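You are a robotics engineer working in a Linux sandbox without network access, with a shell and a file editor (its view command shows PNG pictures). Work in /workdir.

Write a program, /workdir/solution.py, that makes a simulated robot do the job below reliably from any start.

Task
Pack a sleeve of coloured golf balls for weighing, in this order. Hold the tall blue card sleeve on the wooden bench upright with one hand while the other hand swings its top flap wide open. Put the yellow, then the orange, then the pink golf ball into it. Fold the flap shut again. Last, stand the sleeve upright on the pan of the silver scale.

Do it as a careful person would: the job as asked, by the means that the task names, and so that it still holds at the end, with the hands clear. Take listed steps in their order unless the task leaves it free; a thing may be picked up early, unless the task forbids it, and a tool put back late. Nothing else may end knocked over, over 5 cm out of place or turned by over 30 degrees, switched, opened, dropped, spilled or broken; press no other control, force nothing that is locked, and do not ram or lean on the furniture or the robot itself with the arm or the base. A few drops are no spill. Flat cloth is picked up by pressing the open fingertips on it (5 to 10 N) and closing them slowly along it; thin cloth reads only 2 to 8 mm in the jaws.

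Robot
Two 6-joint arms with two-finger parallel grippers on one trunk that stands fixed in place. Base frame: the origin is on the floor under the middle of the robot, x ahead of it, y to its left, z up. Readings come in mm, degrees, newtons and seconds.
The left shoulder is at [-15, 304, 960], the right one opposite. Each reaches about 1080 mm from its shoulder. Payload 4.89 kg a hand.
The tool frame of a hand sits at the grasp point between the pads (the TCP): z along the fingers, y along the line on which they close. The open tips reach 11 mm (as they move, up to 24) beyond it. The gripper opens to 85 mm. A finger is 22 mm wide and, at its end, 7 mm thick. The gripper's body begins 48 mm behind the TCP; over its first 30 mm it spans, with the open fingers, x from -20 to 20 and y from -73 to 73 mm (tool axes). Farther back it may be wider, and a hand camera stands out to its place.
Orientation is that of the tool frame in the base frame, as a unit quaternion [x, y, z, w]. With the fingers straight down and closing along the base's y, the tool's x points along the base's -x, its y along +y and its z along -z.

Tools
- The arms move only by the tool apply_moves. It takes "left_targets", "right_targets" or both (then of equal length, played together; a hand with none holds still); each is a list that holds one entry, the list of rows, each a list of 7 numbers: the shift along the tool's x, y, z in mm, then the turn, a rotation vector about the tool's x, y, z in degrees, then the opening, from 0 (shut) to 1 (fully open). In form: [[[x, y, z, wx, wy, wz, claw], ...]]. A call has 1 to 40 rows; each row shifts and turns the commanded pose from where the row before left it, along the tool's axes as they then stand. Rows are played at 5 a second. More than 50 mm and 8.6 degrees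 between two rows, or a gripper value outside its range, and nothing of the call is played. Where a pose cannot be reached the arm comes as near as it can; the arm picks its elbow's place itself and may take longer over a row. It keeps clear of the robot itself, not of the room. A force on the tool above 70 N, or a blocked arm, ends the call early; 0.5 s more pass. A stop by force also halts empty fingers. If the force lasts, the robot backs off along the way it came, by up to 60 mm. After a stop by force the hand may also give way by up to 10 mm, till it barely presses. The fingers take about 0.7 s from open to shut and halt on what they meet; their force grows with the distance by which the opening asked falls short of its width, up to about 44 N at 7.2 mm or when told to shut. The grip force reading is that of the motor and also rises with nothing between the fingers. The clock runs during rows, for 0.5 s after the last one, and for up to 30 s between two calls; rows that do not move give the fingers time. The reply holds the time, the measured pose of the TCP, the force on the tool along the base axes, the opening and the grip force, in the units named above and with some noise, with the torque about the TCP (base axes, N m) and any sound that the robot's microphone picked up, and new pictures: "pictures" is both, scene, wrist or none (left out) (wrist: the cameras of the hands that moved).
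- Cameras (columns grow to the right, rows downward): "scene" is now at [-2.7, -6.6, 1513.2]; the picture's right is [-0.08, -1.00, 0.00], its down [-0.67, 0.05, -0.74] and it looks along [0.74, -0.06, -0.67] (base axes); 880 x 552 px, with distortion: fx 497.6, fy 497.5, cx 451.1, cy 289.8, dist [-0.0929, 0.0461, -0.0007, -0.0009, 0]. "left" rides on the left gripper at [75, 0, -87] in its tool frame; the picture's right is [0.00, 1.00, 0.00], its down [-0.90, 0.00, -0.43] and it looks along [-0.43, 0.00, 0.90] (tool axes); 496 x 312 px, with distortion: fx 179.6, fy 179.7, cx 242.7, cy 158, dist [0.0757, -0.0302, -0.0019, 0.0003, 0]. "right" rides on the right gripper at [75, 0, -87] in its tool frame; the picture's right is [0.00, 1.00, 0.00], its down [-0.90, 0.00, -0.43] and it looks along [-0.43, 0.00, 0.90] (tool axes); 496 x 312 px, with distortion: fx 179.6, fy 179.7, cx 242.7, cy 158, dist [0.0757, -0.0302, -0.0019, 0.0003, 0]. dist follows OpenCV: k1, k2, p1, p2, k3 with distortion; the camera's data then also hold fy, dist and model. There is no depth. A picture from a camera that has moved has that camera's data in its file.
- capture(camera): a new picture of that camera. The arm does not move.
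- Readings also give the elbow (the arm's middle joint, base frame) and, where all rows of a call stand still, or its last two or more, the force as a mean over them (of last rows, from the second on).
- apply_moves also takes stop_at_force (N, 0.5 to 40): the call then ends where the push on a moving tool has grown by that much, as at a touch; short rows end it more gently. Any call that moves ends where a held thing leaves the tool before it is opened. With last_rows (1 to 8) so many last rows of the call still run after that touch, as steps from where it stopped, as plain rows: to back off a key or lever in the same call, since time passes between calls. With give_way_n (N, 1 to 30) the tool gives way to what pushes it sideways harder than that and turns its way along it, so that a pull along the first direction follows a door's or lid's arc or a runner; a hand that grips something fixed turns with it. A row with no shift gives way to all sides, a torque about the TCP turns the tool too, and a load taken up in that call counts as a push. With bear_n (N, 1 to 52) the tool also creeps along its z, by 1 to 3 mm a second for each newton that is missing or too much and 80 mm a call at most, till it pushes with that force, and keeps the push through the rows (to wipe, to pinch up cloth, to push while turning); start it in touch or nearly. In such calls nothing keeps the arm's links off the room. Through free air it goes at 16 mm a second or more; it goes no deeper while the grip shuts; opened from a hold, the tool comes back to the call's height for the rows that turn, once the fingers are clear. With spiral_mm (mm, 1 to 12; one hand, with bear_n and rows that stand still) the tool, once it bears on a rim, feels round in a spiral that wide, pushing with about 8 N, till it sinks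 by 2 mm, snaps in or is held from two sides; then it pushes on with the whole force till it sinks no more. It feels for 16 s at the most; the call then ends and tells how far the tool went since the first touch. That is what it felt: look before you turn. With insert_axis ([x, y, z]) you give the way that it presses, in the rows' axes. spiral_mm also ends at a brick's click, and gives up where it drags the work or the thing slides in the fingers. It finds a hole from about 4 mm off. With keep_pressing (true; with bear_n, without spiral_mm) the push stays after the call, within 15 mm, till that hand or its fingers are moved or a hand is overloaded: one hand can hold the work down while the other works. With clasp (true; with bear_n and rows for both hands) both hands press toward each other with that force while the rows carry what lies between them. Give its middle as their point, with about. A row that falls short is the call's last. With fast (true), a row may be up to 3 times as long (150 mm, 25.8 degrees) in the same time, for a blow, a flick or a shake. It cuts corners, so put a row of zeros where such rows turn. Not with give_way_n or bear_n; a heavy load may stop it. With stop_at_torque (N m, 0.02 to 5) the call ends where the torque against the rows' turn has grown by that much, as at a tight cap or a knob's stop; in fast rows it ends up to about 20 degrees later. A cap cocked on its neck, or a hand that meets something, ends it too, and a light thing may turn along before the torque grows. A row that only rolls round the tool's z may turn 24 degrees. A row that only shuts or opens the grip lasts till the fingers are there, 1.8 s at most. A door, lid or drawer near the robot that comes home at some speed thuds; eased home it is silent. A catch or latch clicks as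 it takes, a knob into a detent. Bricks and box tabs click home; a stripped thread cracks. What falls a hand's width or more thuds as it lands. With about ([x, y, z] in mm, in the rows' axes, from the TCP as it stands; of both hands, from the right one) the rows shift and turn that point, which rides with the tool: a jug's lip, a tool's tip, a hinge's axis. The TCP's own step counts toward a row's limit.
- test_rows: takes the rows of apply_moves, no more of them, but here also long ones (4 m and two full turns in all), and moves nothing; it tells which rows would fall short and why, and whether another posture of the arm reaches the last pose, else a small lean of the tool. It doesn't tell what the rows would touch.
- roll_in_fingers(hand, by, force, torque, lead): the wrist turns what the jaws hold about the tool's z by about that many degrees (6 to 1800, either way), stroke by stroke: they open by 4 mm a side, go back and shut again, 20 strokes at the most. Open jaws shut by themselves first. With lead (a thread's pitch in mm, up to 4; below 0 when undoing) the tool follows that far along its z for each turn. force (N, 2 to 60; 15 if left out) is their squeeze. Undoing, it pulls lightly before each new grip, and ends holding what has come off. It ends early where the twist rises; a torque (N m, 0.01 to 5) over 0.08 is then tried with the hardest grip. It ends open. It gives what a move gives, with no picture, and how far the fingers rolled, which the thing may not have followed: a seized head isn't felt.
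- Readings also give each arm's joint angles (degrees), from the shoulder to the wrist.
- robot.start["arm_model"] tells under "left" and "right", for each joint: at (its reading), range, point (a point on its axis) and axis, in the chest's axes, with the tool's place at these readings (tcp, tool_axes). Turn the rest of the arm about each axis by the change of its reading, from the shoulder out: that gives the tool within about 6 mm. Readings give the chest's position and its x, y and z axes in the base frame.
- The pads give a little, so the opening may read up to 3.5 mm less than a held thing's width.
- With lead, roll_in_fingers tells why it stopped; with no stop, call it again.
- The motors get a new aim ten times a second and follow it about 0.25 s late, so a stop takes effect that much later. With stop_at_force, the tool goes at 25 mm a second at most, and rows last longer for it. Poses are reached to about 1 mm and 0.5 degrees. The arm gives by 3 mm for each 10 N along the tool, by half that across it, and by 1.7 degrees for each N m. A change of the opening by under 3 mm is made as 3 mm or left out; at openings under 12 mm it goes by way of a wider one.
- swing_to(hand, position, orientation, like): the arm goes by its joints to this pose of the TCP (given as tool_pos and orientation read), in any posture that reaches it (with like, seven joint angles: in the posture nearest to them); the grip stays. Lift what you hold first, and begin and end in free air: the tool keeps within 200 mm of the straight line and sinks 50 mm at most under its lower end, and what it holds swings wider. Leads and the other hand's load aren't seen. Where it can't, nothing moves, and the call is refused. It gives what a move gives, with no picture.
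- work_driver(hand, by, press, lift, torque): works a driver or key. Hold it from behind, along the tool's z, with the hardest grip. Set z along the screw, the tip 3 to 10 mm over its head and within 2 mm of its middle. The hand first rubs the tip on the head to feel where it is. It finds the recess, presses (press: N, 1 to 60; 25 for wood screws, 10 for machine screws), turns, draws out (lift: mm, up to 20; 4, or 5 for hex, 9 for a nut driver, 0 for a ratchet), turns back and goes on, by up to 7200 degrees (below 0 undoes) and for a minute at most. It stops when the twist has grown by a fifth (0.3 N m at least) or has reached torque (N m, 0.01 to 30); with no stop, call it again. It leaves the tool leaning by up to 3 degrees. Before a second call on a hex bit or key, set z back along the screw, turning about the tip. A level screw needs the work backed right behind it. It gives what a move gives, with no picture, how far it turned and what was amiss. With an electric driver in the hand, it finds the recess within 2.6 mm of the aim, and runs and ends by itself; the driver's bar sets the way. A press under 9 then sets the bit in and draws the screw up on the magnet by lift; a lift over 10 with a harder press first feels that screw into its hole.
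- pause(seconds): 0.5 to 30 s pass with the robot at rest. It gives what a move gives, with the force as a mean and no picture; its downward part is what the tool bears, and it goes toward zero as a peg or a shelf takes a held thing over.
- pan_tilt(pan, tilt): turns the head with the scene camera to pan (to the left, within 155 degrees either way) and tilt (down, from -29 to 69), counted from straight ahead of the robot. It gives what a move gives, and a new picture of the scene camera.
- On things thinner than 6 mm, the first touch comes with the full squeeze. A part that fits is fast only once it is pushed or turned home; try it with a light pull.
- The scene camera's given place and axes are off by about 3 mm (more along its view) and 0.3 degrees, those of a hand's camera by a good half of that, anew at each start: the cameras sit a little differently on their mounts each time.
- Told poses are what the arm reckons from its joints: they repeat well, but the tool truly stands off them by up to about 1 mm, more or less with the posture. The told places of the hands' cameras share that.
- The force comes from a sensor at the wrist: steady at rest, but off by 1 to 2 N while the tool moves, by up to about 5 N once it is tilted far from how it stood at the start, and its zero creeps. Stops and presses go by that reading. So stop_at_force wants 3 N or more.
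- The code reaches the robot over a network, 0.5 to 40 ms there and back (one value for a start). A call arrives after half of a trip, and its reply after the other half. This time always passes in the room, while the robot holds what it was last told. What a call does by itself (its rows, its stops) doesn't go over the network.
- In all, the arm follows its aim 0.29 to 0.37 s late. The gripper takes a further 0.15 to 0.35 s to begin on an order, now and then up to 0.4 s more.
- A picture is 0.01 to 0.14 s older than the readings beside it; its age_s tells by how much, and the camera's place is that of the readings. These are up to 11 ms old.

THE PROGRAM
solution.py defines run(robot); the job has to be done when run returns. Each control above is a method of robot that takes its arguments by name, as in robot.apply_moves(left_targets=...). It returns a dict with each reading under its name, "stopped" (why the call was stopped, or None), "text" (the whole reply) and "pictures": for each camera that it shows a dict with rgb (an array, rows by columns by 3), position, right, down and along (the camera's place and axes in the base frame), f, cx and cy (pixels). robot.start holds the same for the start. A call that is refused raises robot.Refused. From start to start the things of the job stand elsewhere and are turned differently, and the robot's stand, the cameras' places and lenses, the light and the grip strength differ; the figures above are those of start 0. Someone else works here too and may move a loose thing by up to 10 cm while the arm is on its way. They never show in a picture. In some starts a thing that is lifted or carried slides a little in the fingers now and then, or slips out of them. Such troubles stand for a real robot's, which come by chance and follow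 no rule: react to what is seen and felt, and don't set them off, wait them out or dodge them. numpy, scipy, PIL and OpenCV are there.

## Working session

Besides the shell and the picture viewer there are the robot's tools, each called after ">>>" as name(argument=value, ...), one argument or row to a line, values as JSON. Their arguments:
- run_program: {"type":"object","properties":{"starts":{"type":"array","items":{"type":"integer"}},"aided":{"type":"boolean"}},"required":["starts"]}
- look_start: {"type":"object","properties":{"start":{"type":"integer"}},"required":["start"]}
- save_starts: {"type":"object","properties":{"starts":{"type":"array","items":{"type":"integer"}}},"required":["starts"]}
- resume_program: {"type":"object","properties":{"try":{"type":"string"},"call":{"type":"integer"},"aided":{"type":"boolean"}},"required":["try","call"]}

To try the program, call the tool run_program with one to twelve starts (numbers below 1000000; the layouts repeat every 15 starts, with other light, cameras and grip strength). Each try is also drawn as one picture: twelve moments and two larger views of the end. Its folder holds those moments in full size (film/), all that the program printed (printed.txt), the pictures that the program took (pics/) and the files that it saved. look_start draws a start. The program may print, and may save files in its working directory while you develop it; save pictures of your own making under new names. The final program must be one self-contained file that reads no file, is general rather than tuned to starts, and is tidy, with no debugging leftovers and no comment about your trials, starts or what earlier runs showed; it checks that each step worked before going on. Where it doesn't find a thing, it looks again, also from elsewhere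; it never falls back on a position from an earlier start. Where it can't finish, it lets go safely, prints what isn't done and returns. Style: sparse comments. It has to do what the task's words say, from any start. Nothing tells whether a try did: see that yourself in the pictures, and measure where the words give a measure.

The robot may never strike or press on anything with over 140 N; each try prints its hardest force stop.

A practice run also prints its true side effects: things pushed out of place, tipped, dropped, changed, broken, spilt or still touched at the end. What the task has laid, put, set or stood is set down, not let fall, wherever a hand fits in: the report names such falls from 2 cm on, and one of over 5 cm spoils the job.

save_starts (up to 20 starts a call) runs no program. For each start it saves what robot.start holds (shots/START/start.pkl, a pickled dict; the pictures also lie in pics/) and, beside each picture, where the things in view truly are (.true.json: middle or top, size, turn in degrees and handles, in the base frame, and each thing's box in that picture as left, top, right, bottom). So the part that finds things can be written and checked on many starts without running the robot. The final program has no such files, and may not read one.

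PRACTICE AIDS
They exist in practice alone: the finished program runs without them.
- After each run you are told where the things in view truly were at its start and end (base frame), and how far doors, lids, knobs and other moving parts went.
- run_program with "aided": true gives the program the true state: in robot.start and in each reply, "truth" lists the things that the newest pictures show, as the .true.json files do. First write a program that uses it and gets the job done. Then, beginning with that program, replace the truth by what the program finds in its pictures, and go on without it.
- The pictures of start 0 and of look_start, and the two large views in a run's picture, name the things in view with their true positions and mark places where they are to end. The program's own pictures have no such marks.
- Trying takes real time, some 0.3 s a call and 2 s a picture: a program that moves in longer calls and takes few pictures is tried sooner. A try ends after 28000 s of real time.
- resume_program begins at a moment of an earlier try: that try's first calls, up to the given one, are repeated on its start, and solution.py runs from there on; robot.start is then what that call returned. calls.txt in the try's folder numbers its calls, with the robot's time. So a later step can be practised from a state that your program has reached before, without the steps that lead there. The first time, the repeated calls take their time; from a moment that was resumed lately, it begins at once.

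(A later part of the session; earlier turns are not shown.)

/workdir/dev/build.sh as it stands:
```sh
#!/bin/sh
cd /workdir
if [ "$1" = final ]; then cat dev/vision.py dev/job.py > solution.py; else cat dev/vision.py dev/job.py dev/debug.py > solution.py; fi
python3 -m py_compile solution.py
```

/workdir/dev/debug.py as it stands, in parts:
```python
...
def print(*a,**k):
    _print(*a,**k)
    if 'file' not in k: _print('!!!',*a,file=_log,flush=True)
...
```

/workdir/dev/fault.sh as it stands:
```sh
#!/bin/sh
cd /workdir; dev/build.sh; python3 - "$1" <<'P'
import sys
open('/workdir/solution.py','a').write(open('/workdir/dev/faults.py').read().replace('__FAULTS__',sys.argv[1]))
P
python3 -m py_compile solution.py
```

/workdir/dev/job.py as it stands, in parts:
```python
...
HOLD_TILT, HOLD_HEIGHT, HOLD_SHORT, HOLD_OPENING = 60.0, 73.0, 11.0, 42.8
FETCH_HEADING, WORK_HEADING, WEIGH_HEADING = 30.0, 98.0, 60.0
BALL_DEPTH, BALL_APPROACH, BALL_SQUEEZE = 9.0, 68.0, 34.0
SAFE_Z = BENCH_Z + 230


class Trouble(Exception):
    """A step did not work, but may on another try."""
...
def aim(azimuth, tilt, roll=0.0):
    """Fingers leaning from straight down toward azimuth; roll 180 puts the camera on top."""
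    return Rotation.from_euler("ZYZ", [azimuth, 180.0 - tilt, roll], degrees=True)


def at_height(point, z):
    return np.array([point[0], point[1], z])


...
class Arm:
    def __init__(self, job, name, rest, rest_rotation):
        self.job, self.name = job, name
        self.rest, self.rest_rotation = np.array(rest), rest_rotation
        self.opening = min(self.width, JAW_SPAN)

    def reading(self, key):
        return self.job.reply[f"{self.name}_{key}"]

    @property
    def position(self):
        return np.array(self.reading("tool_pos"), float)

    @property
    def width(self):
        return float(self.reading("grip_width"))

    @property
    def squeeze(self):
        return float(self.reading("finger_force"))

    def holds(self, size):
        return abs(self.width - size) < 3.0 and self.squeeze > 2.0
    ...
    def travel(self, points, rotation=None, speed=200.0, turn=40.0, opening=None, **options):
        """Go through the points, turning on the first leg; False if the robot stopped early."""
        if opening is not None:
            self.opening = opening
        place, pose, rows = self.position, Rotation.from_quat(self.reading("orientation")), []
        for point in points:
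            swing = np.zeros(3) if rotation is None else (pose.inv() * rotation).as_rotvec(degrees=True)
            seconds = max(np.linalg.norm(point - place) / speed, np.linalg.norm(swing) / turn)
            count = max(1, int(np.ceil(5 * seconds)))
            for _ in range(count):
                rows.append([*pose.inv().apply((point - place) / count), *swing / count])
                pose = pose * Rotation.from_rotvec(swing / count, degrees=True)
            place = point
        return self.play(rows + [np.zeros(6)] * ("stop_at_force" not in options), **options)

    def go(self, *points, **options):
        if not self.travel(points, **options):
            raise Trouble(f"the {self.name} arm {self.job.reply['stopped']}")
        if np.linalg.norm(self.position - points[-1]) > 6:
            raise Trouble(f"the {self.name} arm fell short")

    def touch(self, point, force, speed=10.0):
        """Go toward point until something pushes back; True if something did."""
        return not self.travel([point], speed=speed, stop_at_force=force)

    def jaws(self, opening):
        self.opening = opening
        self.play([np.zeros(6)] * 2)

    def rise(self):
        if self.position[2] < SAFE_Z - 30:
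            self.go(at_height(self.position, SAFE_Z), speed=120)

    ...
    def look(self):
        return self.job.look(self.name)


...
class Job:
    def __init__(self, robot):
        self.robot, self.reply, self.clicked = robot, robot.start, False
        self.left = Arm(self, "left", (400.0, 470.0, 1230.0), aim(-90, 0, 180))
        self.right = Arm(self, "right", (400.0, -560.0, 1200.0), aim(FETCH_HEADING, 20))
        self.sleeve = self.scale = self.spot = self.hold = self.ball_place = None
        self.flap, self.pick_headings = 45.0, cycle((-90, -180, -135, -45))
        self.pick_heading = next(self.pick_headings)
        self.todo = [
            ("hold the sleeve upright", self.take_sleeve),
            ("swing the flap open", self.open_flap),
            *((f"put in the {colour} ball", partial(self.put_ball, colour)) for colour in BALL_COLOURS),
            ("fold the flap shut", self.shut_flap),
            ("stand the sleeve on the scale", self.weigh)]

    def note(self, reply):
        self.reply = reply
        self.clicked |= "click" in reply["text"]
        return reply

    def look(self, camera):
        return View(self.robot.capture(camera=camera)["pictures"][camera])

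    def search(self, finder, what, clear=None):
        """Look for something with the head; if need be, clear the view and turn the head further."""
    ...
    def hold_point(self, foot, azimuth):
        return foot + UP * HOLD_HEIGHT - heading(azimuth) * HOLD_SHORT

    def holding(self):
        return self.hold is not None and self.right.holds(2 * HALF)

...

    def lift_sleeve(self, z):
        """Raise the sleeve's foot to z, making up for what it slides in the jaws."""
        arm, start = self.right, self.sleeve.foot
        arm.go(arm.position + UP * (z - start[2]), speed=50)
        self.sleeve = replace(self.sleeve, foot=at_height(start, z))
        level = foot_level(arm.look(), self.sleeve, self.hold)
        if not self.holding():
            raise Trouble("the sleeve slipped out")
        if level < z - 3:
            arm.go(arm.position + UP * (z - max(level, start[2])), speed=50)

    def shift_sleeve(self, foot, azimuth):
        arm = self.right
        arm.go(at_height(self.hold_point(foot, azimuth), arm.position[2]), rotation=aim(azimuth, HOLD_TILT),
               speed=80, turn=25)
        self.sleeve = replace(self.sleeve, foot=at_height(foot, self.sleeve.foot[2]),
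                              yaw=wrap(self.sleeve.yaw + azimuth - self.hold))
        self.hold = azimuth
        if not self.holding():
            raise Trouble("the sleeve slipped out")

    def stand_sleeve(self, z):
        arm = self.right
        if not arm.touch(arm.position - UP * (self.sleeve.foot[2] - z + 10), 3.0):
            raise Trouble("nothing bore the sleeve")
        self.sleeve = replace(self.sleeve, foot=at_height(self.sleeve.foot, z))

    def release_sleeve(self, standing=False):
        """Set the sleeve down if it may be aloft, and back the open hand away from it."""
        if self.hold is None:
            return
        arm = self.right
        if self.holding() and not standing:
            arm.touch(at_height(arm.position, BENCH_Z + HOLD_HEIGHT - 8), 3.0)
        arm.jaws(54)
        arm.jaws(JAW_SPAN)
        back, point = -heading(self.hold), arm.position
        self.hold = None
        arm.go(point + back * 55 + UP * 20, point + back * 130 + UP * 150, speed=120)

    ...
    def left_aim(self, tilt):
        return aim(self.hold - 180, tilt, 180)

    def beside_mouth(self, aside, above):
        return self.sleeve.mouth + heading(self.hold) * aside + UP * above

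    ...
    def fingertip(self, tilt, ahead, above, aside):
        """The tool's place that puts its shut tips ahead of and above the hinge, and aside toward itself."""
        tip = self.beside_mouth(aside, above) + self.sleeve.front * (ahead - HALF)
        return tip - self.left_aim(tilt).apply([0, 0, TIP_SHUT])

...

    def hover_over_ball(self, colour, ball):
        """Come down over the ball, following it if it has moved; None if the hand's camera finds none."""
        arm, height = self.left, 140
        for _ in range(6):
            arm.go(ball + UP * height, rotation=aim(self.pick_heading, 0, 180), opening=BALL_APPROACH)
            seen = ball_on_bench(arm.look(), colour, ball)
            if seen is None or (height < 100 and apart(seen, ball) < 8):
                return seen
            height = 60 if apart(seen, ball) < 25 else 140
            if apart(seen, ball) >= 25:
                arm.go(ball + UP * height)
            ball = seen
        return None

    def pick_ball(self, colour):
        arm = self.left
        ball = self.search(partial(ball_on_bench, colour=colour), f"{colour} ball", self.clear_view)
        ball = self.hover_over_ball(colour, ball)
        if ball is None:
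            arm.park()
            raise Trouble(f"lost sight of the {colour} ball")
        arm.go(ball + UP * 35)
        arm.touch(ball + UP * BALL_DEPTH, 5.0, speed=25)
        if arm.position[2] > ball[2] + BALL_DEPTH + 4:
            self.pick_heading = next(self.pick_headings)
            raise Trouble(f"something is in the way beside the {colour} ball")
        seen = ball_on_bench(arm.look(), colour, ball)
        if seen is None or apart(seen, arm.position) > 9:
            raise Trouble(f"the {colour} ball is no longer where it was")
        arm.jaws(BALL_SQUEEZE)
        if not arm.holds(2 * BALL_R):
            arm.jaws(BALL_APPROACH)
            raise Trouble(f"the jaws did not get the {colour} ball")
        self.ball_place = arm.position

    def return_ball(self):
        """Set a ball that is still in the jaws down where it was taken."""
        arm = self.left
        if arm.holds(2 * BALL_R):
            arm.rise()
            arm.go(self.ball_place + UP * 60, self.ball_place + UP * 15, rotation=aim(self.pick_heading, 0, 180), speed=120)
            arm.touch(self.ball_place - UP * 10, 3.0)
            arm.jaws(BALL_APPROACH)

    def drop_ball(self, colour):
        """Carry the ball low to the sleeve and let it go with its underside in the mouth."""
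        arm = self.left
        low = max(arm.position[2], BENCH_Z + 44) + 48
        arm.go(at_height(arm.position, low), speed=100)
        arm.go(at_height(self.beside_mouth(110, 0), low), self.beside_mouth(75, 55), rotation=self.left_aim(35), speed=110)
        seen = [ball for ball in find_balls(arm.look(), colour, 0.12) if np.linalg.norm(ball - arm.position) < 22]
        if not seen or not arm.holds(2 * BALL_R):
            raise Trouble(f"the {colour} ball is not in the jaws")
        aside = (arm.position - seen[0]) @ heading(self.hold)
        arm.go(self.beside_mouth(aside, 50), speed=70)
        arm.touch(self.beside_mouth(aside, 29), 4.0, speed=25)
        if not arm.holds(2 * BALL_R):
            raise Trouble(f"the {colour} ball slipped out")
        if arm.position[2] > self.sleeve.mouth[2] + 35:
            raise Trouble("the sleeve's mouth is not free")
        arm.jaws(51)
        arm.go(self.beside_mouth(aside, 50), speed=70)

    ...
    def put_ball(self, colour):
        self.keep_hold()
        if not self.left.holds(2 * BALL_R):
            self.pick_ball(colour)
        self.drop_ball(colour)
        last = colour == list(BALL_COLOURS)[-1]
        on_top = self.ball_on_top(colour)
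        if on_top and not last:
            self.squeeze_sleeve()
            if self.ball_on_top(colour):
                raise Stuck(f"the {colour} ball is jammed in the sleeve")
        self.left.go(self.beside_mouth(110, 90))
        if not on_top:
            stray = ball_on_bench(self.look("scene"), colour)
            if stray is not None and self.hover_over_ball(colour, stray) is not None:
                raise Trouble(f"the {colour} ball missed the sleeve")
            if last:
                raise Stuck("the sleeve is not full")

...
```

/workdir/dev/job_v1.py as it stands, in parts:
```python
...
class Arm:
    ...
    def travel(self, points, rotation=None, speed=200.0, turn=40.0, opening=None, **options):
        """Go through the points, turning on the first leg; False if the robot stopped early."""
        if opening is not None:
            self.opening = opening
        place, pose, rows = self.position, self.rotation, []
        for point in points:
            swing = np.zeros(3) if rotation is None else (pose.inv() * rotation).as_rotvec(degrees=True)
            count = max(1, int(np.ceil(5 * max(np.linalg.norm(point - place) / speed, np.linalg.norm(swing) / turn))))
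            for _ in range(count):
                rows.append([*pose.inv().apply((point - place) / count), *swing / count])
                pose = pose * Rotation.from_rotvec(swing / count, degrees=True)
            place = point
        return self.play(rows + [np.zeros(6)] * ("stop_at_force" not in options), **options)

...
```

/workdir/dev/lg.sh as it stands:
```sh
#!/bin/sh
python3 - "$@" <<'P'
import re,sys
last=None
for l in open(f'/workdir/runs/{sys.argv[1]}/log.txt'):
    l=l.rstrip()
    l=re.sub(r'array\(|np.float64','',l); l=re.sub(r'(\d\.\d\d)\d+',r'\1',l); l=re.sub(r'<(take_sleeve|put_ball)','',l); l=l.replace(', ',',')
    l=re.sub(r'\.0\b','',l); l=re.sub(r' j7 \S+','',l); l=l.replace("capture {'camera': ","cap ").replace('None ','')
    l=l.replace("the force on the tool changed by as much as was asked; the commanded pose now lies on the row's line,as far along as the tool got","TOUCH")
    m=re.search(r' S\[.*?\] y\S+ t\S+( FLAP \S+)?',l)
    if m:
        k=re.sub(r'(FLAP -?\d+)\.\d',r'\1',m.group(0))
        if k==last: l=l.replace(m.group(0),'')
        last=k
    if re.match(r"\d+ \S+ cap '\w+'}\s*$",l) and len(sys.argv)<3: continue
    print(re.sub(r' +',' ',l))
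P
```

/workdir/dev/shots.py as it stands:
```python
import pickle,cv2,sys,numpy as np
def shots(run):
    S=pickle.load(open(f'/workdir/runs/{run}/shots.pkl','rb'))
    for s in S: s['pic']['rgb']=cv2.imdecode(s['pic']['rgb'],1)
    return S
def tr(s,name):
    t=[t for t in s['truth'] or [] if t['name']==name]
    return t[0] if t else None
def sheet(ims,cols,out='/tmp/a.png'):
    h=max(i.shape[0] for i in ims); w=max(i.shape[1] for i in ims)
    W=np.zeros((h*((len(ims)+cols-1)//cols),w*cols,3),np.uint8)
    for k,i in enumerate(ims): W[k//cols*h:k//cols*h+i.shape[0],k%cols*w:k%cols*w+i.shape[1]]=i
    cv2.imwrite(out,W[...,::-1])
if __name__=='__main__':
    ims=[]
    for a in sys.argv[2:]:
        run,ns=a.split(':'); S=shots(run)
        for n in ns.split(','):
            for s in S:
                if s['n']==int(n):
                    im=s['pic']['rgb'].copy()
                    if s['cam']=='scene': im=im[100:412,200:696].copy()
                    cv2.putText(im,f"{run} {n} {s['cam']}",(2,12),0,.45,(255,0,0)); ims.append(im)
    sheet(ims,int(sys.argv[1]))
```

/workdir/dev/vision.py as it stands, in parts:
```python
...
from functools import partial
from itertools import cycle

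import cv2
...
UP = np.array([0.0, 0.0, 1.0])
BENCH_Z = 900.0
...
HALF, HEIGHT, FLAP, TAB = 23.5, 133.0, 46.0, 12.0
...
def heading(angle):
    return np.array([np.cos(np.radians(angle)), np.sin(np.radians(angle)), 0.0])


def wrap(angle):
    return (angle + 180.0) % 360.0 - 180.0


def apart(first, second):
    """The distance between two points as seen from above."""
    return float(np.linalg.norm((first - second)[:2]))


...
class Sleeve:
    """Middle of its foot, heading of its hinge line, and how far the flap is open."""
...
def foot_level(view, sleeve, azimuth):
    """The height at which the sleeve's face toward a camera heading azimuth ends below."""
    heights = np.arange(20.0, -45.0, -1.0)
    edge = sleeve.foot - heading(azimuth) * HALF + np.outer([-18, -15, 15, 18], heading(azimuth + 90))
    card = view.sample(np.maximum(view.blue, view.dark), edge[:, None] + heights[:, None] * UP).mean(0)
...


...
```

```bash
cd /workdir; dev/lg.sh 028_start1009 | cut -c1-190 | sed -n '/FAULT ball 0.55/,$p' | head -16;  dev/lg.sh 028_start1009 | cut -c1-190 | sed -n '/park<weigh/,$p' | head -24
```

```text
!!! FAULT ball 0.55 [577.8 -29.2 990.7]
94 139.2 _faulty<drop_ball left [578.5,-29.3,990.9] F[-2.7,-0.1,-0.6] w34/0 B[521,-5,921]
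!!! the left arm lost it
95 141.2 _faulty<rise left [578.5,-29.2,1130.3] F[-2.8,-0.7,-0.7] w34/0.1 
96 142.3 search<pick_ball pan_tilt {'pan': -5,'tilt': 42} 
 ball_on_bench ['pink'] -> [516.2 -2. 931. ]
97 144.2 _faulty<hover_over_ball left [516.1,-2,1070.9] F[0.4,-0.7,0.1] w68.1/0 S[578,-261,966] y98 t0 FLAP 150
98 hover_over_ball<pick_ball cap 'left'} S[578,-261,967] y98 t0 FLAP 150
 ball_on_bench ['pink'] -> [518.8 -5.1 921.4]
99 145.7 _faulty<hover_over_ball left [518.8,-4.5,981.5] F[-0.7,-0.1,0.9] w68.1/0.1 
 ball_on_bench ['pink'] -> [518.7 -5.6 921.4]
101 146.9 _faulty<pick_ball left [518.6,-5.9,956] F[-0.8,0.3,0.6] w68.1/0.1 
102 148.8 _faulty<touch left [518.8,-6,930.2] F[-0.1,0.5,1.5] w68.1/0.1 
103 pick_ball cap 'left'} S[578,-261,966] y98 t0 FLAP 150
 ball_on_bench ['pink'] -> [518.9 -6.2 921.4]
104 151.2 _faulty<jaws left [518.9,-6,930.3] F[0.3,0.4,1.6] w42.5/39.5 S[578,-261,967] y98 t0 FLAP 150
```

```bash
cd /workdir; dev/lg.sh 028_start1009 | cut -c1-210 | sed -n '/search<weigh/,$p' | head -18; python3 - <<'E'
import sys; sys.path.insert(0,'/workdir/dev')
from shots import *
S=shots('028_start1009'); k=[i for i,s in enumerate(S) if s['where'][0]=='lift_sleeve'][-1]
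ims=[s['pic']['rgb'] if s['cam']!='scene' else s['pic']['rgb'][100:412,200:696] for s in S[k:k+3]]
sheet(ims,3)
E
```

```text
125 188.6 search<weigh pan_tilt {'pan': -5,'tilt': 42} 
 find_scale [] -> Scale(top=[ 692.,-118., 918.]),yaw=0)
126 191 _faulty<lift_sleeve right [579,-271.8,1018.9] F[-2.3,2.8,0.1] w46.6/18.2 S[578,-261,1013] y98 t0 FLAP -0 B[579,-261,969] B[577,-260,1011]
 foot_level [] -> 948
128 192.6 _faulty<shift_sleeve right [610.2,-235.7,1019.5] F[-3.6,2,3.5] w54.4/1.7 S[600,-245,971] y88 t13 FLAP -0
!!! FAULT carry 0.2 [ 610.2 -235.7 1019.5]
129 194.7 _faulty<shift_sleeve right [610.5,-235.7,1018.9] F[-2.8,2.3,2.4] w46.2/15.6 S[610,-243,968] y88 t3 FLAP 0
130 197.4 _faulty<shift_sleeve right [704,-128.5,1018.8] F[-5.8,-1.7,4.1] w47.4/19.3 S[683,-164,971] y61 t36 FLAP 4.4 PAN [726,-85,918]
 find_scale [] -> Scale(top=[712.,-78.,918.]),yaw=-8)
132 199.5 _faulty<shift_sleeve right [724.1,-90,1019.8] F[-4.3,-1.6,3.6] w47.4/19 S[698,-136,975] y61 t50 FLAP 16.3 PAN [730,-78,918]
 find_scale [] -> Scale(top=[716.,-30.,918.]),yaw=16)
134 201.7 _faulty<shift_sleeve right [729,-33.7,1020.1] F[-4.1,1.5,1.8] w47.4/18.8 S[702,-83,977] y60 t54 FLAP 21.9 PAN [730,-75,918]
 find_scale [] -> None
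136 203.5 _faulty<touch right [729.1,-33.2,1019.5] F[-4.1,1.3,2.8] w46.6/18.7 ["stopped in row 3 (right hand): TOUCH"] S[702,-83,976] y60 t54 FLAP 21.9
137 205 _faulty<jaws right [729.1,-33.2,1019.3] F[-3.6,2.1,2.6] w54.4/0.1 S[709,-68,941] y-83 t90 FLAP 53
138 206.7 _faulty<jaws right [729.2,-33.3,1019.3] F[-4.1,1.8,2.7] w85.1/0 
139 209.6 _faulty<release_sleeve right [663.3,-146.7,1169.2] F[-4.1,1.6,3] w85.1/0 
140 210.6 search<weigh pan_tilt {'pan': -5,'tilt': 42} B[738,-12,940]
```

View /tmp/a.png

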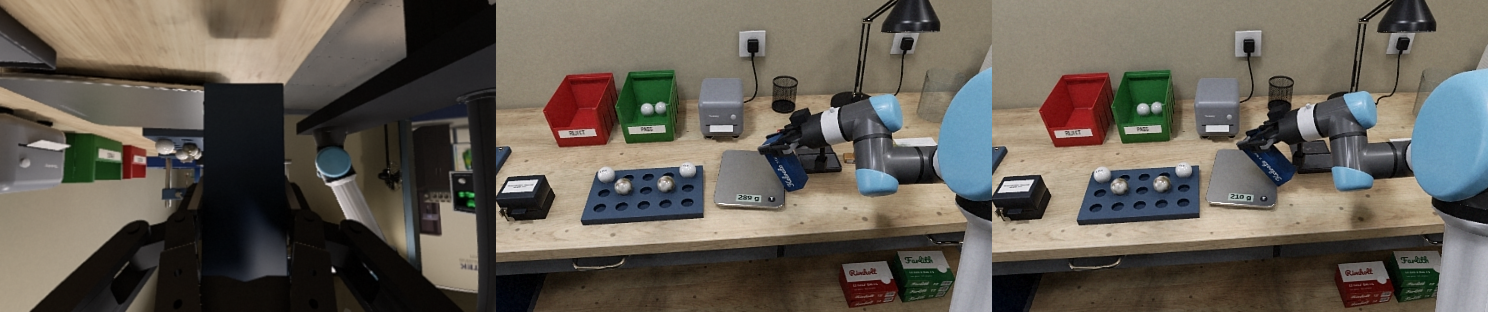

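```bash
cd /workdir; python3 - <<'E'
s=open('dev/job.py').read()
old=s[s.index('    def lift_sleeve'):s.index('    def stand_sleeve')]
new='''    def lift_sleeve(self, z):
        """Bring the sleeve's foot to z, making up for what it slides in the jaws."""
        arm = self.right
        for _ in range(4):
            if self.sleeve.foot[2] < z:
                arm.go(arm.position + UP * (z - self.sleeve.foot[2]), speed=50)
            self.sleeve = replace(self.sleeve, foot=at_height(self.sleeve.foot, z))
            level = max(foot_level(arm.look(), self.sleeve, self.hold), BENCH_Z)
            if not self.holding() or arm.position[2] - level > HEIGHT - 8:
                break
            if level > z - 6:
                return
            self.sleeve = replace(self.sleeve, foot=at_height(self.sleeve.foot, level))
        raise Trouble("the sleeve slips out of the jaws")

    def shift_sleeve(self, foot, azimuth):
        arm = self.right
        arm.go(at_height(self.hold_point(foot, azimuth), arm.position[2]), rotation=aim(azimuth, HOLD_TILT),
               speed=80, turn=25)
        self.sleeve = replace(self.sleeve, foot=at_height(foot, self.sleeve.foot[2]),
                              yaw=wrap(self.sleeve.yaw + azimuth - self.hold))
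        self.hold = azimuth
        if not self.holding():
            raise Trouble("the sleeve slipped out")

'''
print(old)
E
python3 - <<'E'
import sys,glob; sys.path.insert(0,'/workdir/dev')
from shots import *
exec(open('/workdir/dev/vision.py').read())
for r in sorted(glob.glob('/workdir/runs/02[4-8]*')):
    L=open(r+'/log.txt').read().split('\n'); import re
    o=[]
    for i,l in enumerate(L):
        if 'foot_level' in l:
            z=[re.search(r' S\[\S+ \S+ (\S+)\]',x) for x in L[i-2:i]]; z=[float(m.group(1)) for m in z if m]
            if z: o.append(round(float(l.split()[-1])-(z[-1]-66.5)))
    print(r[-10:],o,end='; ')
E
```

```text
    def lift_sleeve(self, z):
        """Raise the sleeve's foot to z, making up for what it slides in the jaws."""
        arm, start = self.right, self.sleeve.foot
        arm.go(arm.position + UP * (z - start[2]), speed=50)
        self.sleeve = replace(self.sleeve, foot=at_height(start, z))
        level = foot_level(arm.look(), self.sleeve, self.hold)
        if not self.holding():
            raise Trouble("the sleeve slipped out")
        if level < z - 3:
            arm.go(arm.position + UP * (z - max(level, start[2])), speed=50)

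    def shift_sleeve(self, foot, azimuth):
        arm = self.right
        arm.go(at_height(self.hold_point(foot, azimuth), arm.position[2]), rotation=aim(azimuth, HOLD_TILT),
               speed=80, turn=25)
        self.sleeve = replace(self.sleeve, foot=at_height(foot, self.sleeve.foot[2]),
                              yaw=wrap(self.sleeve.yaw + azimuth - self.hold))
        self.hold = azimuth
        if not self.holding():
            raise Trouble("the sleeve slipped out")


024_start0 [2, 2, 4]; _start1006 [0, 2, 2]; _start1007 [2, 2, 8]; _start1011 [0, 0, 0]; _start1015 [2, 2, 2]; _start1017 [0, 2]; _start1018 []; _start1019 [0, 0]; 25_start64 [2, 2]; _start1018 [0, 0, 0]; tart123456 [2, 0, 2]; start20003 [0, 2]; start31337 [0, 0, 0]; start45678 [2, 2]; start77777 [0, 0, 0]; _start1009 [2]; _start1009 [0, 2]; 
```

```bash
cd /workdir; python3 - <<'E'
s=open('dev/job.py').read()
def rep(a,b):
    global s
    assert s.count(a)==1,(a,s.count(a)); s=s.replace(a,b)
rep('''        if not arm.touch(arm.position - UP * (self.sleeve.foot[2] - z + 10), 3.0):''','''        if not arm.touch(at_height(arm.position, z + HOLD_HEIGHT - 10), 3.0):''')
rep('''        self.sleeve = self.scale = self.spot = self.hold = self.ball_place = None
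''','''        self.sleeve = self.scale = self.spot = self.hold = self.pick_place = self.pick_rotation = None
''')
rep('''    def hover_over_ball(self, colour, ball):
        """Come down over the ball, following it if it has moved; None if the hand's camera finds none."""
        arm, height = self.left, 140
        for _ in range(6):
            arm.go(ball + UP * height, rotation=aim(self.pick_heading, 0, 180), opening=BALL_APPROACH)
''','''    def ball_aim(self, ball):
        """Fingers straight down or, to keep the hand off the sleeve, leaning in from the far side."""
        if apart(ball, self.sleeve.foot) > 170:
            return aim(self.pick_heading, 0, 180)
        x, y, _ = ball - self.sleeve.foot
        return aim(np.clip(np.degrees(np.arctan2(y, x)), 20, 160) - 180, 45, 180)

    def hover_over_ball(self, colour, ball):
        """Come down over the ball, following it if it has moved; None if the hand's camera finds none."""
        arm, height = self.left, 140
        for _ in range(6):
            arm.go(ball + UP * height, rotation=self.ball_aim(ball), opening=BALL_APPROACH)
''')
rep('''        self.ball_place = arm.position
''','''        self.pick_place, self.pick_rotation = arm.position, arm.rotation
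''')
rep('''            arm.go(self.ball_place + UP * 60, self.ball_place + UP * 15, rotation=aim(self.pick_heading, 0, 180), speed=120)
            arm.touch(self.ball_place - UP * 10, 3.0)
''','''            arm.go(at_height(self.pick_place, SAFE_Z), self.pick_place + UP * 15, rotation=self.pick_rotation, speed=120)
            arm.touch(self.pick_place - UP * 10, 3.0)
''')
rep('''    @property
    def width(self):''','''    @property
    def rotation(self):
        return Rotation.from_quat(self.reading("orientation"))

    @property
    def width(self):''')
rep('''self.position, Rotation.from_quat(self.reading("orientation")), []''','''self.position, self.rotation, []''')
rep('''        low = max(arm.position[2], BENCH_Z + 44) + 48
        arm.go(at_height(arm.position, low), speed=100)
        arm.go(at_height(self.beside_mouth(110, 0), low), self.beside_mouth(75, 55), rotation=self.left_aim(35), speed=110)
''','''        way = [np.array([arm.position[0], self.sleeve.foot[1] + 110, BENCH_Z + 92]), self.beside_mouth(75, 55)]
        if arm.position[1] < way[0][1]:
            way.pop(0)
        arm.go(at_height(arm.position, way[0][2]), speed=100)
        arm.go(*way, rotation=self.left_aim(35), speed=110)
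''')
open('dev/job.py','w').write(s)
E
dev/fault.sh "dict(ball=[0.62,0,0.75,0,0.7,0],carry=[0.5,0,0.75])"
```

```text
(no output)
```

>>> run_program(
  starts=[1009,1017],
  aided=true,
)

```text
start 1009: the program ran to its end; ended at 268 s after 170 calls; force stops 0; side effects: sleeve tipped; picture: runs/029_start1009/film.png
truly, at the start (base frame, mm): ball sleeve middle [592.0, -391.0, 966.0], turned 36.0 degrees; sleeve end flap middle [594.0, -394.0, 1052.0], turned to 44.8 degrees (shut 0.0, open 150.0); golf ball middle [619.0, 78.0, 935.0], turned -100.0 degrees; golf ball middle [619.0, 180.0, 935.0], turned -110.0 degrees; golf ball middle [619.0, 283.0, 935.0], turned -79.0 degrees; kitchen scale pan top [708.0, -120.0, 918.0], turned -90.0 degrees; kitchen scale tare button middle [604.0, -175.0, 919.0], slid to -0.0 (shut 0.0, open 2.0); golf ball middle [670.0, 129.0, 935.0], turned -107.0 degrees; golf ball middle [721.0, 78.0, 935.0], turned -112.0 degrees
truly, at the end (base frame, mm): ball sleeve middle [739.0, -219.0, 941.0], turned 67.0 degrees; sleeve end flap middle [825.0, -255.0, 911.0], turned to 105.9 degrees (shut 0.0, open 150.0); golf ball middle [828.0, -260.0, 931.0], turned -65.0 degrees; kitchen scale pan top [708.0, -120.0, 918.0], turned -90.0 degrees; nail brush middle [610.0, -910.0, 917.0], turned 170.0 degrees; sponge middle [640.0, -1030.0, 916.0]; steel wash bowl middle [690.0, -740.0, 938.0], turned 90.0 degrees; sphere case hook middle [603.0, 494.0, 930.0], turned to 0.0 degrees (shut 0.0, open 60.0); tester lever middle [725.0, 630.0, 1183.0], turned to -0.0 degrees (shut 0.0, open 55.0); sphere case lid middle [648.0, 460.0, 957.0], turned to -0.0 degrees (shut 0.0, open 110.0); small spray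 bottle trigger middle [840.0, -1011.0, 1080.0], turned to -0.0 degrees (shut 0.0, open 20.0); reference sphere case middle [650.0, 460.0, 915.0], turned 90.0 degrees; small spray bottle middle [850.0, -1040.0, 1012.0], turned -70.0 degrees; ball weighing block middle [870.0, -850.0, 909.0], turned 90.0 degrees
truly, parts that move: sleeve end flap turns from 0 (shut) to 150 (open) degrees: 44.8 at the start, -0 to 149 on the way, 105.9 at the end; kitchen scale tare button slides from 0 (shut) to 2 (open) mm: -0 at the start, -0 to -0 on the way, -0 at the end; sphere case hook turns from 0 (shut) to 60 (open) degrees: 0 at the start, 0 to 0 on the way, 0 at the end; tester lever turns from 0 (shut) to 55 (open) degrees: -0 at the start, -0 to -0 on the way, -0 at the end; sphere case lid turns from 0 (shut) to 110 (open) degrees: -0 at the start, -0 to -0 on the way, -0 at the end; right test bench drawer slides from 0 (shut) to 415 (open) mm: 0 at the start, 0 to 0 on the way, 0 at the end; label printer power button slides from 0 (shut) to 2 (open) mm: -0 at the start, -0 to -0 on the way, -0 at the end; left test bench drawer slides from 0 (shut) to 415 (open) mm: 0 at the start, 0 to 0 on the way, 0 at the end
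FAULT carry 0.5 [ 580.9 -319.5  982.6]
the right arm lost it
the flap is not wide open
FAULT ball 0.62 [ 610.1 -157.7 1008. ]
the left arm lost it
FAULT ball 0.75 [ 608.1 -157.8 1008.5]
the left arm lost it
FAULT carry 0.75 [ 683.9 -151.4 1020.9]
the right arm lost it
lost sight of the sleeve
lost sight of the sleeve
lost sight of the sleeve
lost sight of the sleeve
no luck in 5 tries; not done: stand the sleeve on the scale

start 1017: the program ran to its end; ended at 160 s after 109 calls; force stops 0; side effects: none; picture: runs/029_start1017/film.png
truly, at the start (base frame, mm): ball sleeve middle [720.0, -295.0, 966.0], turned 65.0 degrees; sleeve end flap middle [724.0, -297.0, 1052.0], turned to 44.8 degrees (shut 0.0, open 150.0); golf ball middle [719.0, 77.0, 935.0], turned -100.0 degrees; golf ball middle [719.0, 180.0, 935.0], turned -110.0 degrees; golf ball middle [719.0, 283.0, 935.0], turned -79.0 degrees; kitchen scale pan top [808.0, -120.0, 918.0], turned -90.0 degrees; kitchen scale tare button middle [704.0, -175.0, 919.0], slid to -0.0 (shut 0.0, open 2.0)
truly, at the end (base frame, mm): ball sleeve middle [688.0, -262.0, 966.0], turned 98.0 degrees; sleeve end flap middle [734.0, -256.0, 1047.0], turned to 150.0 degrees (shut 0.0, open 150.0); golf ball middle [728.0, -179.0, 939.0], turned -97.0 degrees; kitchen scale pan top [808.0, -120.0, 918.0], turned -90.0 degrees; rubber stamp middle [870.0, -380.0, 939.0], turned -99.0 degrees; ink pad middle [895.0, -275.0, 908.0], turned -90.0 degrees; kitchen scale tare button middle [704.0, -175.0, 919.0], slid to -0.0 (shut 0.0, open 2.0); kitchen scale middle [790.0, -120.0, 909.0], turned -90.0 degrees; index card middle [930.0, -600.0, 900.0], turned 90.0 degrees; steel wash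 bowl middle [790.0, -740.0, 938.0], turned 90.0 degrees; marker pen middle [1030.0, -250.0, 909.0], turned 102.0 degrees; right test bench drawer middle [814.0, -604.0, 777.0], slid to 0.0 (shut 0.0, open 415.0); sphere case hook middle [703.0, 494.0, 930.0], turned to 0.0 degrees (shut 0.0, open 60.0); desk lamp middle [1071.0, -480.0, 1128.0], turned -90.0 degrees; sphere case lid middle [748.0, 460.0, 957.0], turned to -0.0 degrees (shut 0.0, open 110.0)
truly, parts that move: sleeve end flap turns from 0 (shut) to 150 (open) degrees: 44.8 at the start, 43.9 to 150 on the way, 150 at the end; kitchen scale tare button slides from 0 (shut) to 2 (open) mm: -0 at the start, -0 to -0 on the way, -0 at the end; sphere case hook turns from 0 (shut) to 60 (open) degrees: 0 at the start, 0 to 0 on the way, 0 at the end; sphere case lid turns from 0 (shut) to 110 (open) degrees: -0 at the start, -0 to -0 on the way, -0 at the end; right test bench drawer slides from 0 (shut) to 415 (open) mm: 0 at the start, 0 to 0 on the way, 0 at the end; label printer power button slides from 0 (shut) to 2 (open) mm: -0 at the start, -0 to -0 on the way, -0 at the end; left test bench drawer slides from 0 (shut) to 415 (open) mm: 0 at the start, 0 to 0 on the way, 0 at the end
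FAULT ball 0.62 [ 712.7 -160.4 1007. ]
the left arm lost it
FAULT ball 0.75 [ 712.9 -160.3 1006. ]
the left arm lost it
the left arm fell short
the left arm fell short
the left arm fell short
the left arm fell short
no luck in 5 tries; not done: put in the pink ball, fold the flap shut, stand the sleeve on the scale
```

```bash
cd /workdir; dev/lg.sh 029_start1009 | sed 's/_faulty<//' | cut -c1-170 | grep -B9 -A14 "not wide open" | grep -v "^[0-9]* [a-z_<]* cap" ; echo; dev/lg.sh 029_start1009 | sed 's/_faulty<//'| cut -c1-170 | grep -B1 -A5 "FAULT carry 0.75"; echo; dev/lg.sh 029_start1017 | sed 's/_faulty<//'| cut -c1-300 | grep -A9 "FAULT ball 0.75"
```

```text
39 63.1 open_flap left [535,-252.7,1110.2] F[-4.1,-1.6,-0.4] w0/33.4 S[578,-259,967] y98 t0 FLAP 41.3
40 66.8 open_flap left [549.1,-251.4,1067.1] F[-4.1,-2.1,-1.2] w0/33.9 ["stopped in row 15 (left hand): TOUCH"] S[579,-259,967] y98 t1 FLAP 43.8
41 68.9 open_flap left [573.9,-214.3,1120] F[-4.8,-2.6,-0.8] w0/34 
42 70.3 view_sleeve left [559.9,-132.1,1092.6] F[-4.7,-2.4,-1.2] w85.1/0 
44 71.9 view_sleeve left [574.4,-236.2,1117.8] F[-4,-1.3,-0.3] w85.1/0.1 
 flap_angle [] -> 45
46 73.5 view_sleeve left [560,-133.1,1092.7] F[-3.7,-2.6,-1.2] w85.1/0.1 
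48 75.1 view_sleeve left [574.2,-235.7,1118.7] F[-4.9,-2.1,-1.2] w85.1/0 
!!! the flap is not wide open
50 77.9 open_flap left [537.6,-253.5,1109.5] F[-3.8,-1.6,-1.4] w0/33.7 
51 84.4 open_flap left [615.4,-242.9,1069.2] F[-4.9,-2.2,-0.1] w0/34 S[579,-259,967] y98 t1 FLAP 147
52 86.3 open_flap left [576,-214.4,1120.4] F[-4.3,-2.1,-0.8] w0/34.1 
53 87.8 view_sleeve left [560.7,-132.8,1093.3] F[-5,-1.8,-0.9] w85.1/0.1 
55 89.4 view_sleeve left [575.6,-236.6,1117.7] F[-4.2,-0.8,-1.1] w85.1/0.1 
 flap_angle [] -> 150
57 90.5 search<pick_ball pan_tilt {'pan': -5,'tilt': 42} 
 ball_on_bench ['yellow'] -> [628.9 82.2 931. ]
58 93.3 hover_over_ball left [628.3,81.8,1069.8] F[-0.5,-0.7,0.6] w68.1/0 B[721,283,935]
 ball_on_bench ['yellow'] -> [617. 79. 928.6]
60 94.9 hover_over_ball left [616.8,79.5,987.3] F[0.2,0.1,1.4] w68.1/0 
 ball_on_bench ['yellow'] -> [617.3 78.6 931.9]
62 96.1 pick_ball left [616.5,78.6,967.3] F[-0.6,0.7,0.6] w68.1/0.2 
63 98 touch left [617.8,78.7,941.1] F[-0.3,-0.4,1.2] w68.1/0 

155 234.9 shift_sleeve right [683.9,-151.4,1020.9] F[-5.5,2.2,6.5] w55.1/3.2 S[671,-160,991] y62 t19 FLAP -0
!!! FAULT carry 0.75 [ 683.9 -151.4 1020.9]
!!! the right arm lost it
156 236 jaws right [684,-151.3,1020.7] F[-5.2,2.4,5.6] w54.8/3 
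157 237.7 jaws right [683.8,-151.5,1019.9] F[-4.6,2,3] w85.1/0.2 S[660,-157,988] y65 t16 FLAP -0
158 240.6 release_sleeve right [702.3,-280,1169.8] F[-3.7,2.2,2.2] w85.1/0 S[739,-219,941] y67 t90 FLAP 105.9
159 241.6 search<hover_over_sleeve pan_tilt {'pan': -5,'tilt': 42} B[828,-260,931]

!!! FAULT ball 0.75 [ 712.9 -160.3 1006. ]
97 139.8 drop_ball left [712.8,-160.3,1006] F[1.3,-1.2,-1.2] w33.6/0.1 S[688,-262,966] y98 t0 FLAP 149.8 B[728,-179,939]
!!! the left arm lost it
98 141.9 rise left [713.3,-160.2,1129.9] F[1,-0.7,-1.4] w33.6/0.1 
99 142.9 search<pick_ball pan_tilt {'pan': -5,'tilt': 42} 
 ball_on_bench ['pink'] -> [ 757.4 -180.9 931. ]
100 145 hover_over_ball left [740,-171.9,1093.4] F[1.2,-2.4,-1.3] w68.9/0.1 ['left hand out of reach,approached as far as the arm can: row 5 (row 5: joint 3 at its end (1 is at the shoulder); short by 8 mm and 5 degrees)'] 
!!! the left arm fell short
101 145.9 rise left [738.1,-171.5,1101.7] F[1.1,-2.4,-1.3] w68.9/0 ['left hand out of reach,approached as far as the arm can: row 1 (row 1: joint 3 at its end (1 is at the shoulder); short by 10 mm and 0 degrees)'] 
!!! the left arm fell short
```

```bash
cd /workdir; python3 - <<'E'
s=open('dev/job.py').read()
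def rep(a,b):
    global s
    assert s.count(a)==1,(a,s.count(a)); s=s.replace(a,b)
rep('''            self.go(at_height(self.position, SAFE_Z), speed=120)''','''            self.travel([at_height(self.position, SAFE_Z)], speed=120)''')
rep('''        back, point = -heading(self.hold), arm.position
''','''        back, point = -at_height(arm.rotation.apply(UP), 0) / np.sin(np.radians(HOLD_TILT)), arm.position
''')
rep('''               speed=80, turn=25)''','''               speed=45, turn=25)''')
rep('''        self.flap, self.pick_headings = 45.0, cycle((-90, -180, -135, -45))
        self.pick_heading = next(self.pick_headings)
''','''        self.flap, self.failed_picks = 45.0, 0
''')
rep('''BALL_DEPTH, BALL_APPROACH, BALL_SQUEEZE = 9.0, 68.0, 34.0
''','''BALL_DEPTH, BALL_APPROACH, BALL_SQUEEZE = 9.0, 68.0, 34.0
PICK_AIMS = ((-90, 0), (-70, 15), (-180, 0), (-82, 35), (-135, 0))
''')
rep('''        """Fingers straight down or, to keep the hand off the sleeve, leaning in from the far side."""
        if apart(ball, self.sleeve.foot) > 170:
            return aim(self.pick_heading, 0, 180)
        x, y, _ = ball - self.sleeve.foot
        return aim(np.clip(np.degrees(np.arctan2(y, x)), 20, 160) - 180, 45, 180)
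''','''        """Another way for each try; close to the sleeve, the hand leans away from it."""
        if apart(ball, self.sleeve.foot) < 170:
            return self.left_aim(45)
        return aim(*PICK_AIMS[self.failed_picks % len(PICK_AIMS)], 180)
''')
rep('''            self.pick_heading = next(self.pick_headings)
            raise Trouble(f"something''','''            raise Trouble(f"something''')
rep('''            self.pick_ball(colour)
        self.drop_ball(colour)
''','''            try:
                self.pick_ball(colour)
            except Trouble:
                self.failed_picks += 1
                raise
        self.failed_picks = 0
        self.drop_ball(colour)
''')
open('dev/job.py','w').write(s)
s=open('dev/vision.py').read()
rep('from itertools import cycle\n','')
open('dev/vision.py','w').write(s)
E
cat > dev/x3.py <<'E'

def run(robot):
    job=Job(robot); a=job.left; job.hold=98.; job.sleeve=Sleeve(np.array([578.3,-258.7,900.]),98.)
    def flap(): return [t['now'] for t in job.note(robot.capture(camera='scene')|{k:v for k,v in job.reply.items() if k!='truth'})['truth'] if t['name']=='sleeve end flap']
    np.set_printoptions(precision=1,suppress=True)
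    a.opening=0
    for p in __PATH__:
        a.travel([job.fingertip(45,*p,-3)],speed=25); f=np.array(a.reading('contact_force'))
        print(p,f,flap(),end=' | ')
E
cat dev/vision.py dev/job.py dev/x3.py | sed 's/__PATH__/((64,15),(50,15),(47,16),(44,20),(41,23),(36,26),(31,29),(19,30),(5,26),(-5,24),(-12,21),(-15.5,19.5))/' > solution.py
```

```text
(no output)
```

>>> resume_program(
  try="029_start1009",
  call=39,
  aided=true,
)

```text
start 1009: the program ran to its end; ended at 81 s after 24 calls; force stops 0; side effects: sleeve is still touched; picture: runs/030_start1009/film.png
truly, at the start (base frame, mm): ball sleeve middle [592.0, -391.0, 966.0], turned 36.0 degrees; sleeve end flap middle [594.0, -394.0, 1052.0], turned to 44.8 degrees (shut 0.0, open 150.0); golf ball middle [619.0, 78.0, 935.0], turned -100.0 degrees; golf ball middle [619.0, 180.0, 935.0], turned -110.0 degrees; golf ball middle [619.0, 283.0, 935.0], turned -79.0 degrees; kitchen scale pan top [708.0, -120.0, 918.0], turned -90.0 degrees; kitchen scale tare button middle [604.0, -175.0, 919.0], slid to -0.0 (shut 0.0, open 2.0); golf ball middle [670.0, 129.0, 935.0], turned -107.0 degrees; golf ball middle [721.0, 78.0, 935.0], turned -112.0 degrees
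truly, at the end (base frame, mm): ball sleeve middle [578.0, -259.0, 967.0], turned 98.0 degrees; sleeve end flap middle [625.0, -252.0, 1047.0], turned to 149.4 degrees (shut 0.0, open 150.0); golf ball middle [619.0, 78.0, 935.0], turned -100.0 degrees; golf ball middle [619.0, 180.0, 935.0], turned -110.0 degrees; golf ball middle [619.0, 283.0, 935.0], turned -79.0 degrees; kitchen scale pan top [708.0, -120.0, 918.0], turned -90.0 degrees; kitchen scale tare button middle [604.0, -175.0, 919.0], slid to -0.0 (shut 0.0, open 2.0); kitchen scale middle [690.0, -120.0, 909.0], turned -90.0 degrees; ink pad middle [795.0, -275.0, 908.0], turned -90.0 degrees; rubber stamp middle [770.0, -380.0, 939.0], turned -99.0 degrees; label printer power button middle [890.0, -49.0, 983.0], slid to -0.0 (shut 0.0, open 2.0); marker pen middle [930.0, -250.0, 909.0], turned 102.0 degrees; golf ball middle [721.0, 78.0, 935.0], turned -112.0 degrees; golf ball middle [670.0, 129.0, 935.0], turned -107.0 degrees; right test bench drawer middle [715.0, -604.0, 777.0], slid to 0.0 (shut 0.0, open 415.0); index card middle [830.0, -600.0, 900.0], turned 90.0 degrees
truly, parts that move: sleeve end flap turns from 0 (shut) to 150 (open) degrees: 44.8 at the start, 41.3 to 149.4 on the way, 149.4 at the end; kitchen scale tare button slides from 0 (shut) to 2 (open) mm: -0 at the start, -0 to -0 on the way, -0 at the end; sphere case hook turns from 0 (shut) to 60 (open) degrees: 0 at the start, 0 to 0 on the way, 0 at the end; tester lever turns from 0 (shut) to 55 (open) degrees: -0 at the start, -0 to -0 on the way, -0 at the end; sphere case lid turns from 0 (shut) to 110 (open) degrees: -0 at the start, -0 to -0 on the way, -0 at the end; right test bench drawer slides from 0 (shut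) to 415 (open) mm: 0 at the start, 0 to 0 on the way, 0 at the end; label printer power button slides from 0 (shut) to 2 (open) mm: -0 at the start, -0 to -0 on the way, -0 at the end
(64, 15) [-4.6 -1.8 -0.5] [41.3] | (50, 15) [-9.7 -2.9  2.5] [43.6] | (47, 16) [-4.8 -2.  -0.8] [58.7] | (44, 20) [-4.3 -2.  -1.1] [60.8] | (41, 23) [-5.1 -2.5 -0.5] [65.9] | (36, 26) [-4.5 -2.  -1.7] [73.0] | (31, 29) [-4.1 -2.  -1.1] [80.2] | (19, 30) [-5.6 -2.4 -0.8] [95.9] | (5, 26) [-5.  -1.9 -0.6] [113.8] | (-5, 24) [-5.3 -1.7 -0.2] [126.0] | (-12, 21) [-5.1 -1.5 -0.9] [141.7] | (-15.5, 19.5) [-4.3 -1.1 -0.7] [149.4] |
```

```bash
cd /workdir; cat dev/vision.py dev/job.py dev/x3.py | sed 's/__PATH__/((66,4),(61,4),(59.5,7),(58,10),(56.5,13),(55,16),(53.5,19),(52,22),(50.5,25),(49,28),(46,30),(40,31),(31,31),(19,30),(5,26),(-5,24),(-12,21),(-15.5,19.5))/' > solution.py
```

```text
(no output)
```

>>> resume_program(
  try="029_start1009",
  call=39,
  aided=true,
)

```text
start 1009: the program ran to its end; ended at 90 s after 36 calls; force stops 0; side effects: sleeve is still touched; sleeve flap is still touched; picture: runs/031_start1009/film.png
truly, at the start (base frame, mm): ball sleeve middle [592.0, -391.0, 966.0], turned 36.0 degrees; sleeve end flap middle [594.0, -394.0, 1052.0], turned to 44.8 degrees (shut 0.0, open 150.0); golf ball middle [619.0, 78.0, 935.0], turned -100.0 degrees; golf ball middle [619.0, 180.0, 935.0], turned -110.0 degrees; golf ball middle [619.0, 283.0, 935.0], turned -79.0 degrees; kitchen scale pan top [708.0, -120.0, 918.0], turned -90.0 degrees; kitchen scale tare button middle [604.0, -175.0, 919.0], slid to -0.0 (shut 0.0, open 2.0); golf ball middle [670.0, 129.0, 935.0], turned -107.0 degrees; golf ball middle [721.0,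 78.0, 935.0], turned -112.0 degrees
truly, at the end (base frame, mm): ball sleeve middle [578.0, -257.0, 970.0], turned 98.0 degrees; sleeve end flap middle [626.0, -251.0, 1050.0], turned to 150.0 degrees (shut 0.0, open 150.0); golf ball middle [619.0, 78.0, 935.0], turned -100.0 degrees; golf ball middle [619.0, 180.0, 935.0], turned -110.0 degrees; golf ball middle [619.0, 283.0, 935.0], turned -79.0 degrees; kitchen scale pan top [708.0, -120.0, 918.0], turned -90.0 degrees; kitchen scale tare button middle [604.0, -175.0, 919.0], slid to -0.0 (shut 0.0, open 2.0); kitchen scale middle [690.0, -120.0, 909.0], turned -90.0 degrees; ink pad middle [795.0, -275.0, 908.0], turned -90.0 degrees; rubber stamp middle [770.0, -380.0, 939.0], turned -99.0 degrees; label printer power button middle [890.0, -49.0, 983.0], slid to -0.0 (shut 0.0, open 2.0); marker pen middle [930.0, -250.0, 909.0], turned 102.0 degrees; golf ball middle [721.0, 78.0, 935.0], turned -112.0 degrees; golf ball middle [670.0, 129.0, 935.0], turned -107.0 degrees; right test bench drawer middle [715.0, -604.0, 777.0], slid to 0.0 (shut 0.0, open 415.0); index card middle [830.0, -600.0, 900.0], turned 90.0 degrees
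truly, parts that move: sleeve end flap turns from 0 (shut) to 150 (open) degrees: 44.8 at the start, 41.2 to 150 on the way, 150 at the end; kitchen scale tare button slides from 0 (shut) to 2 (open) mm: -0 at the start, -0 to -0 on the way, -0 at the end; label printer power button slides from 0 (shut) to 2 (open) mm: -0 at the start, -0 to -0 on the way, -0 at the end; right test bench drawer slides from 0 (shut) to 415 (open) mm: 0 at the start, 0 to 0 on the way, 0 at the end
(66, 4) [-4.8 -2.3  0.1] [41.3] | (61, 4) [-4.9 -2.4  0.5] [41.3] | (59.5, 7) [-4.4 -2.1 -1.3] [41.3] | (58, 10) [-4.4 -1.9 -1.6] [41.2] | (56.5, 13) [-4.4 -1.9 -1.2] [41.2] | (55, 16) [-3.9 -1.6 -1.1] [41.2] | (53.5, 19) [-4.8 -3.1 -0.2] [45.3] | (52, 22) [-4.4 -2.4 -1.3] [47.1] | (50.5, 25) [-4.6 -1.7 -0.4] [51.4] | (49, 28) [-3.5 -1.9 -1.3] [52.3] | (46, 30) [-5.6 -2.3  0.1] [54.4] | (40, 31) [-10.4  -3.6   3.7] [57.3] | (31, 31) [-16.   -3.4  13.3] [64.8] | (19, 30) [-22.4  -3.4  25.1] [61.2] | (5, 26) [-9.  -2.2  1.9] [150.0] | (-5, 24) [-5.2 -1.4 -0.8] [150.0] | (-12, 21) [-4.7 -2.2 -0.3] [150.0] | (-15.5, 19.5) [-7.3 -1.8  1.3] [150.0] |
```

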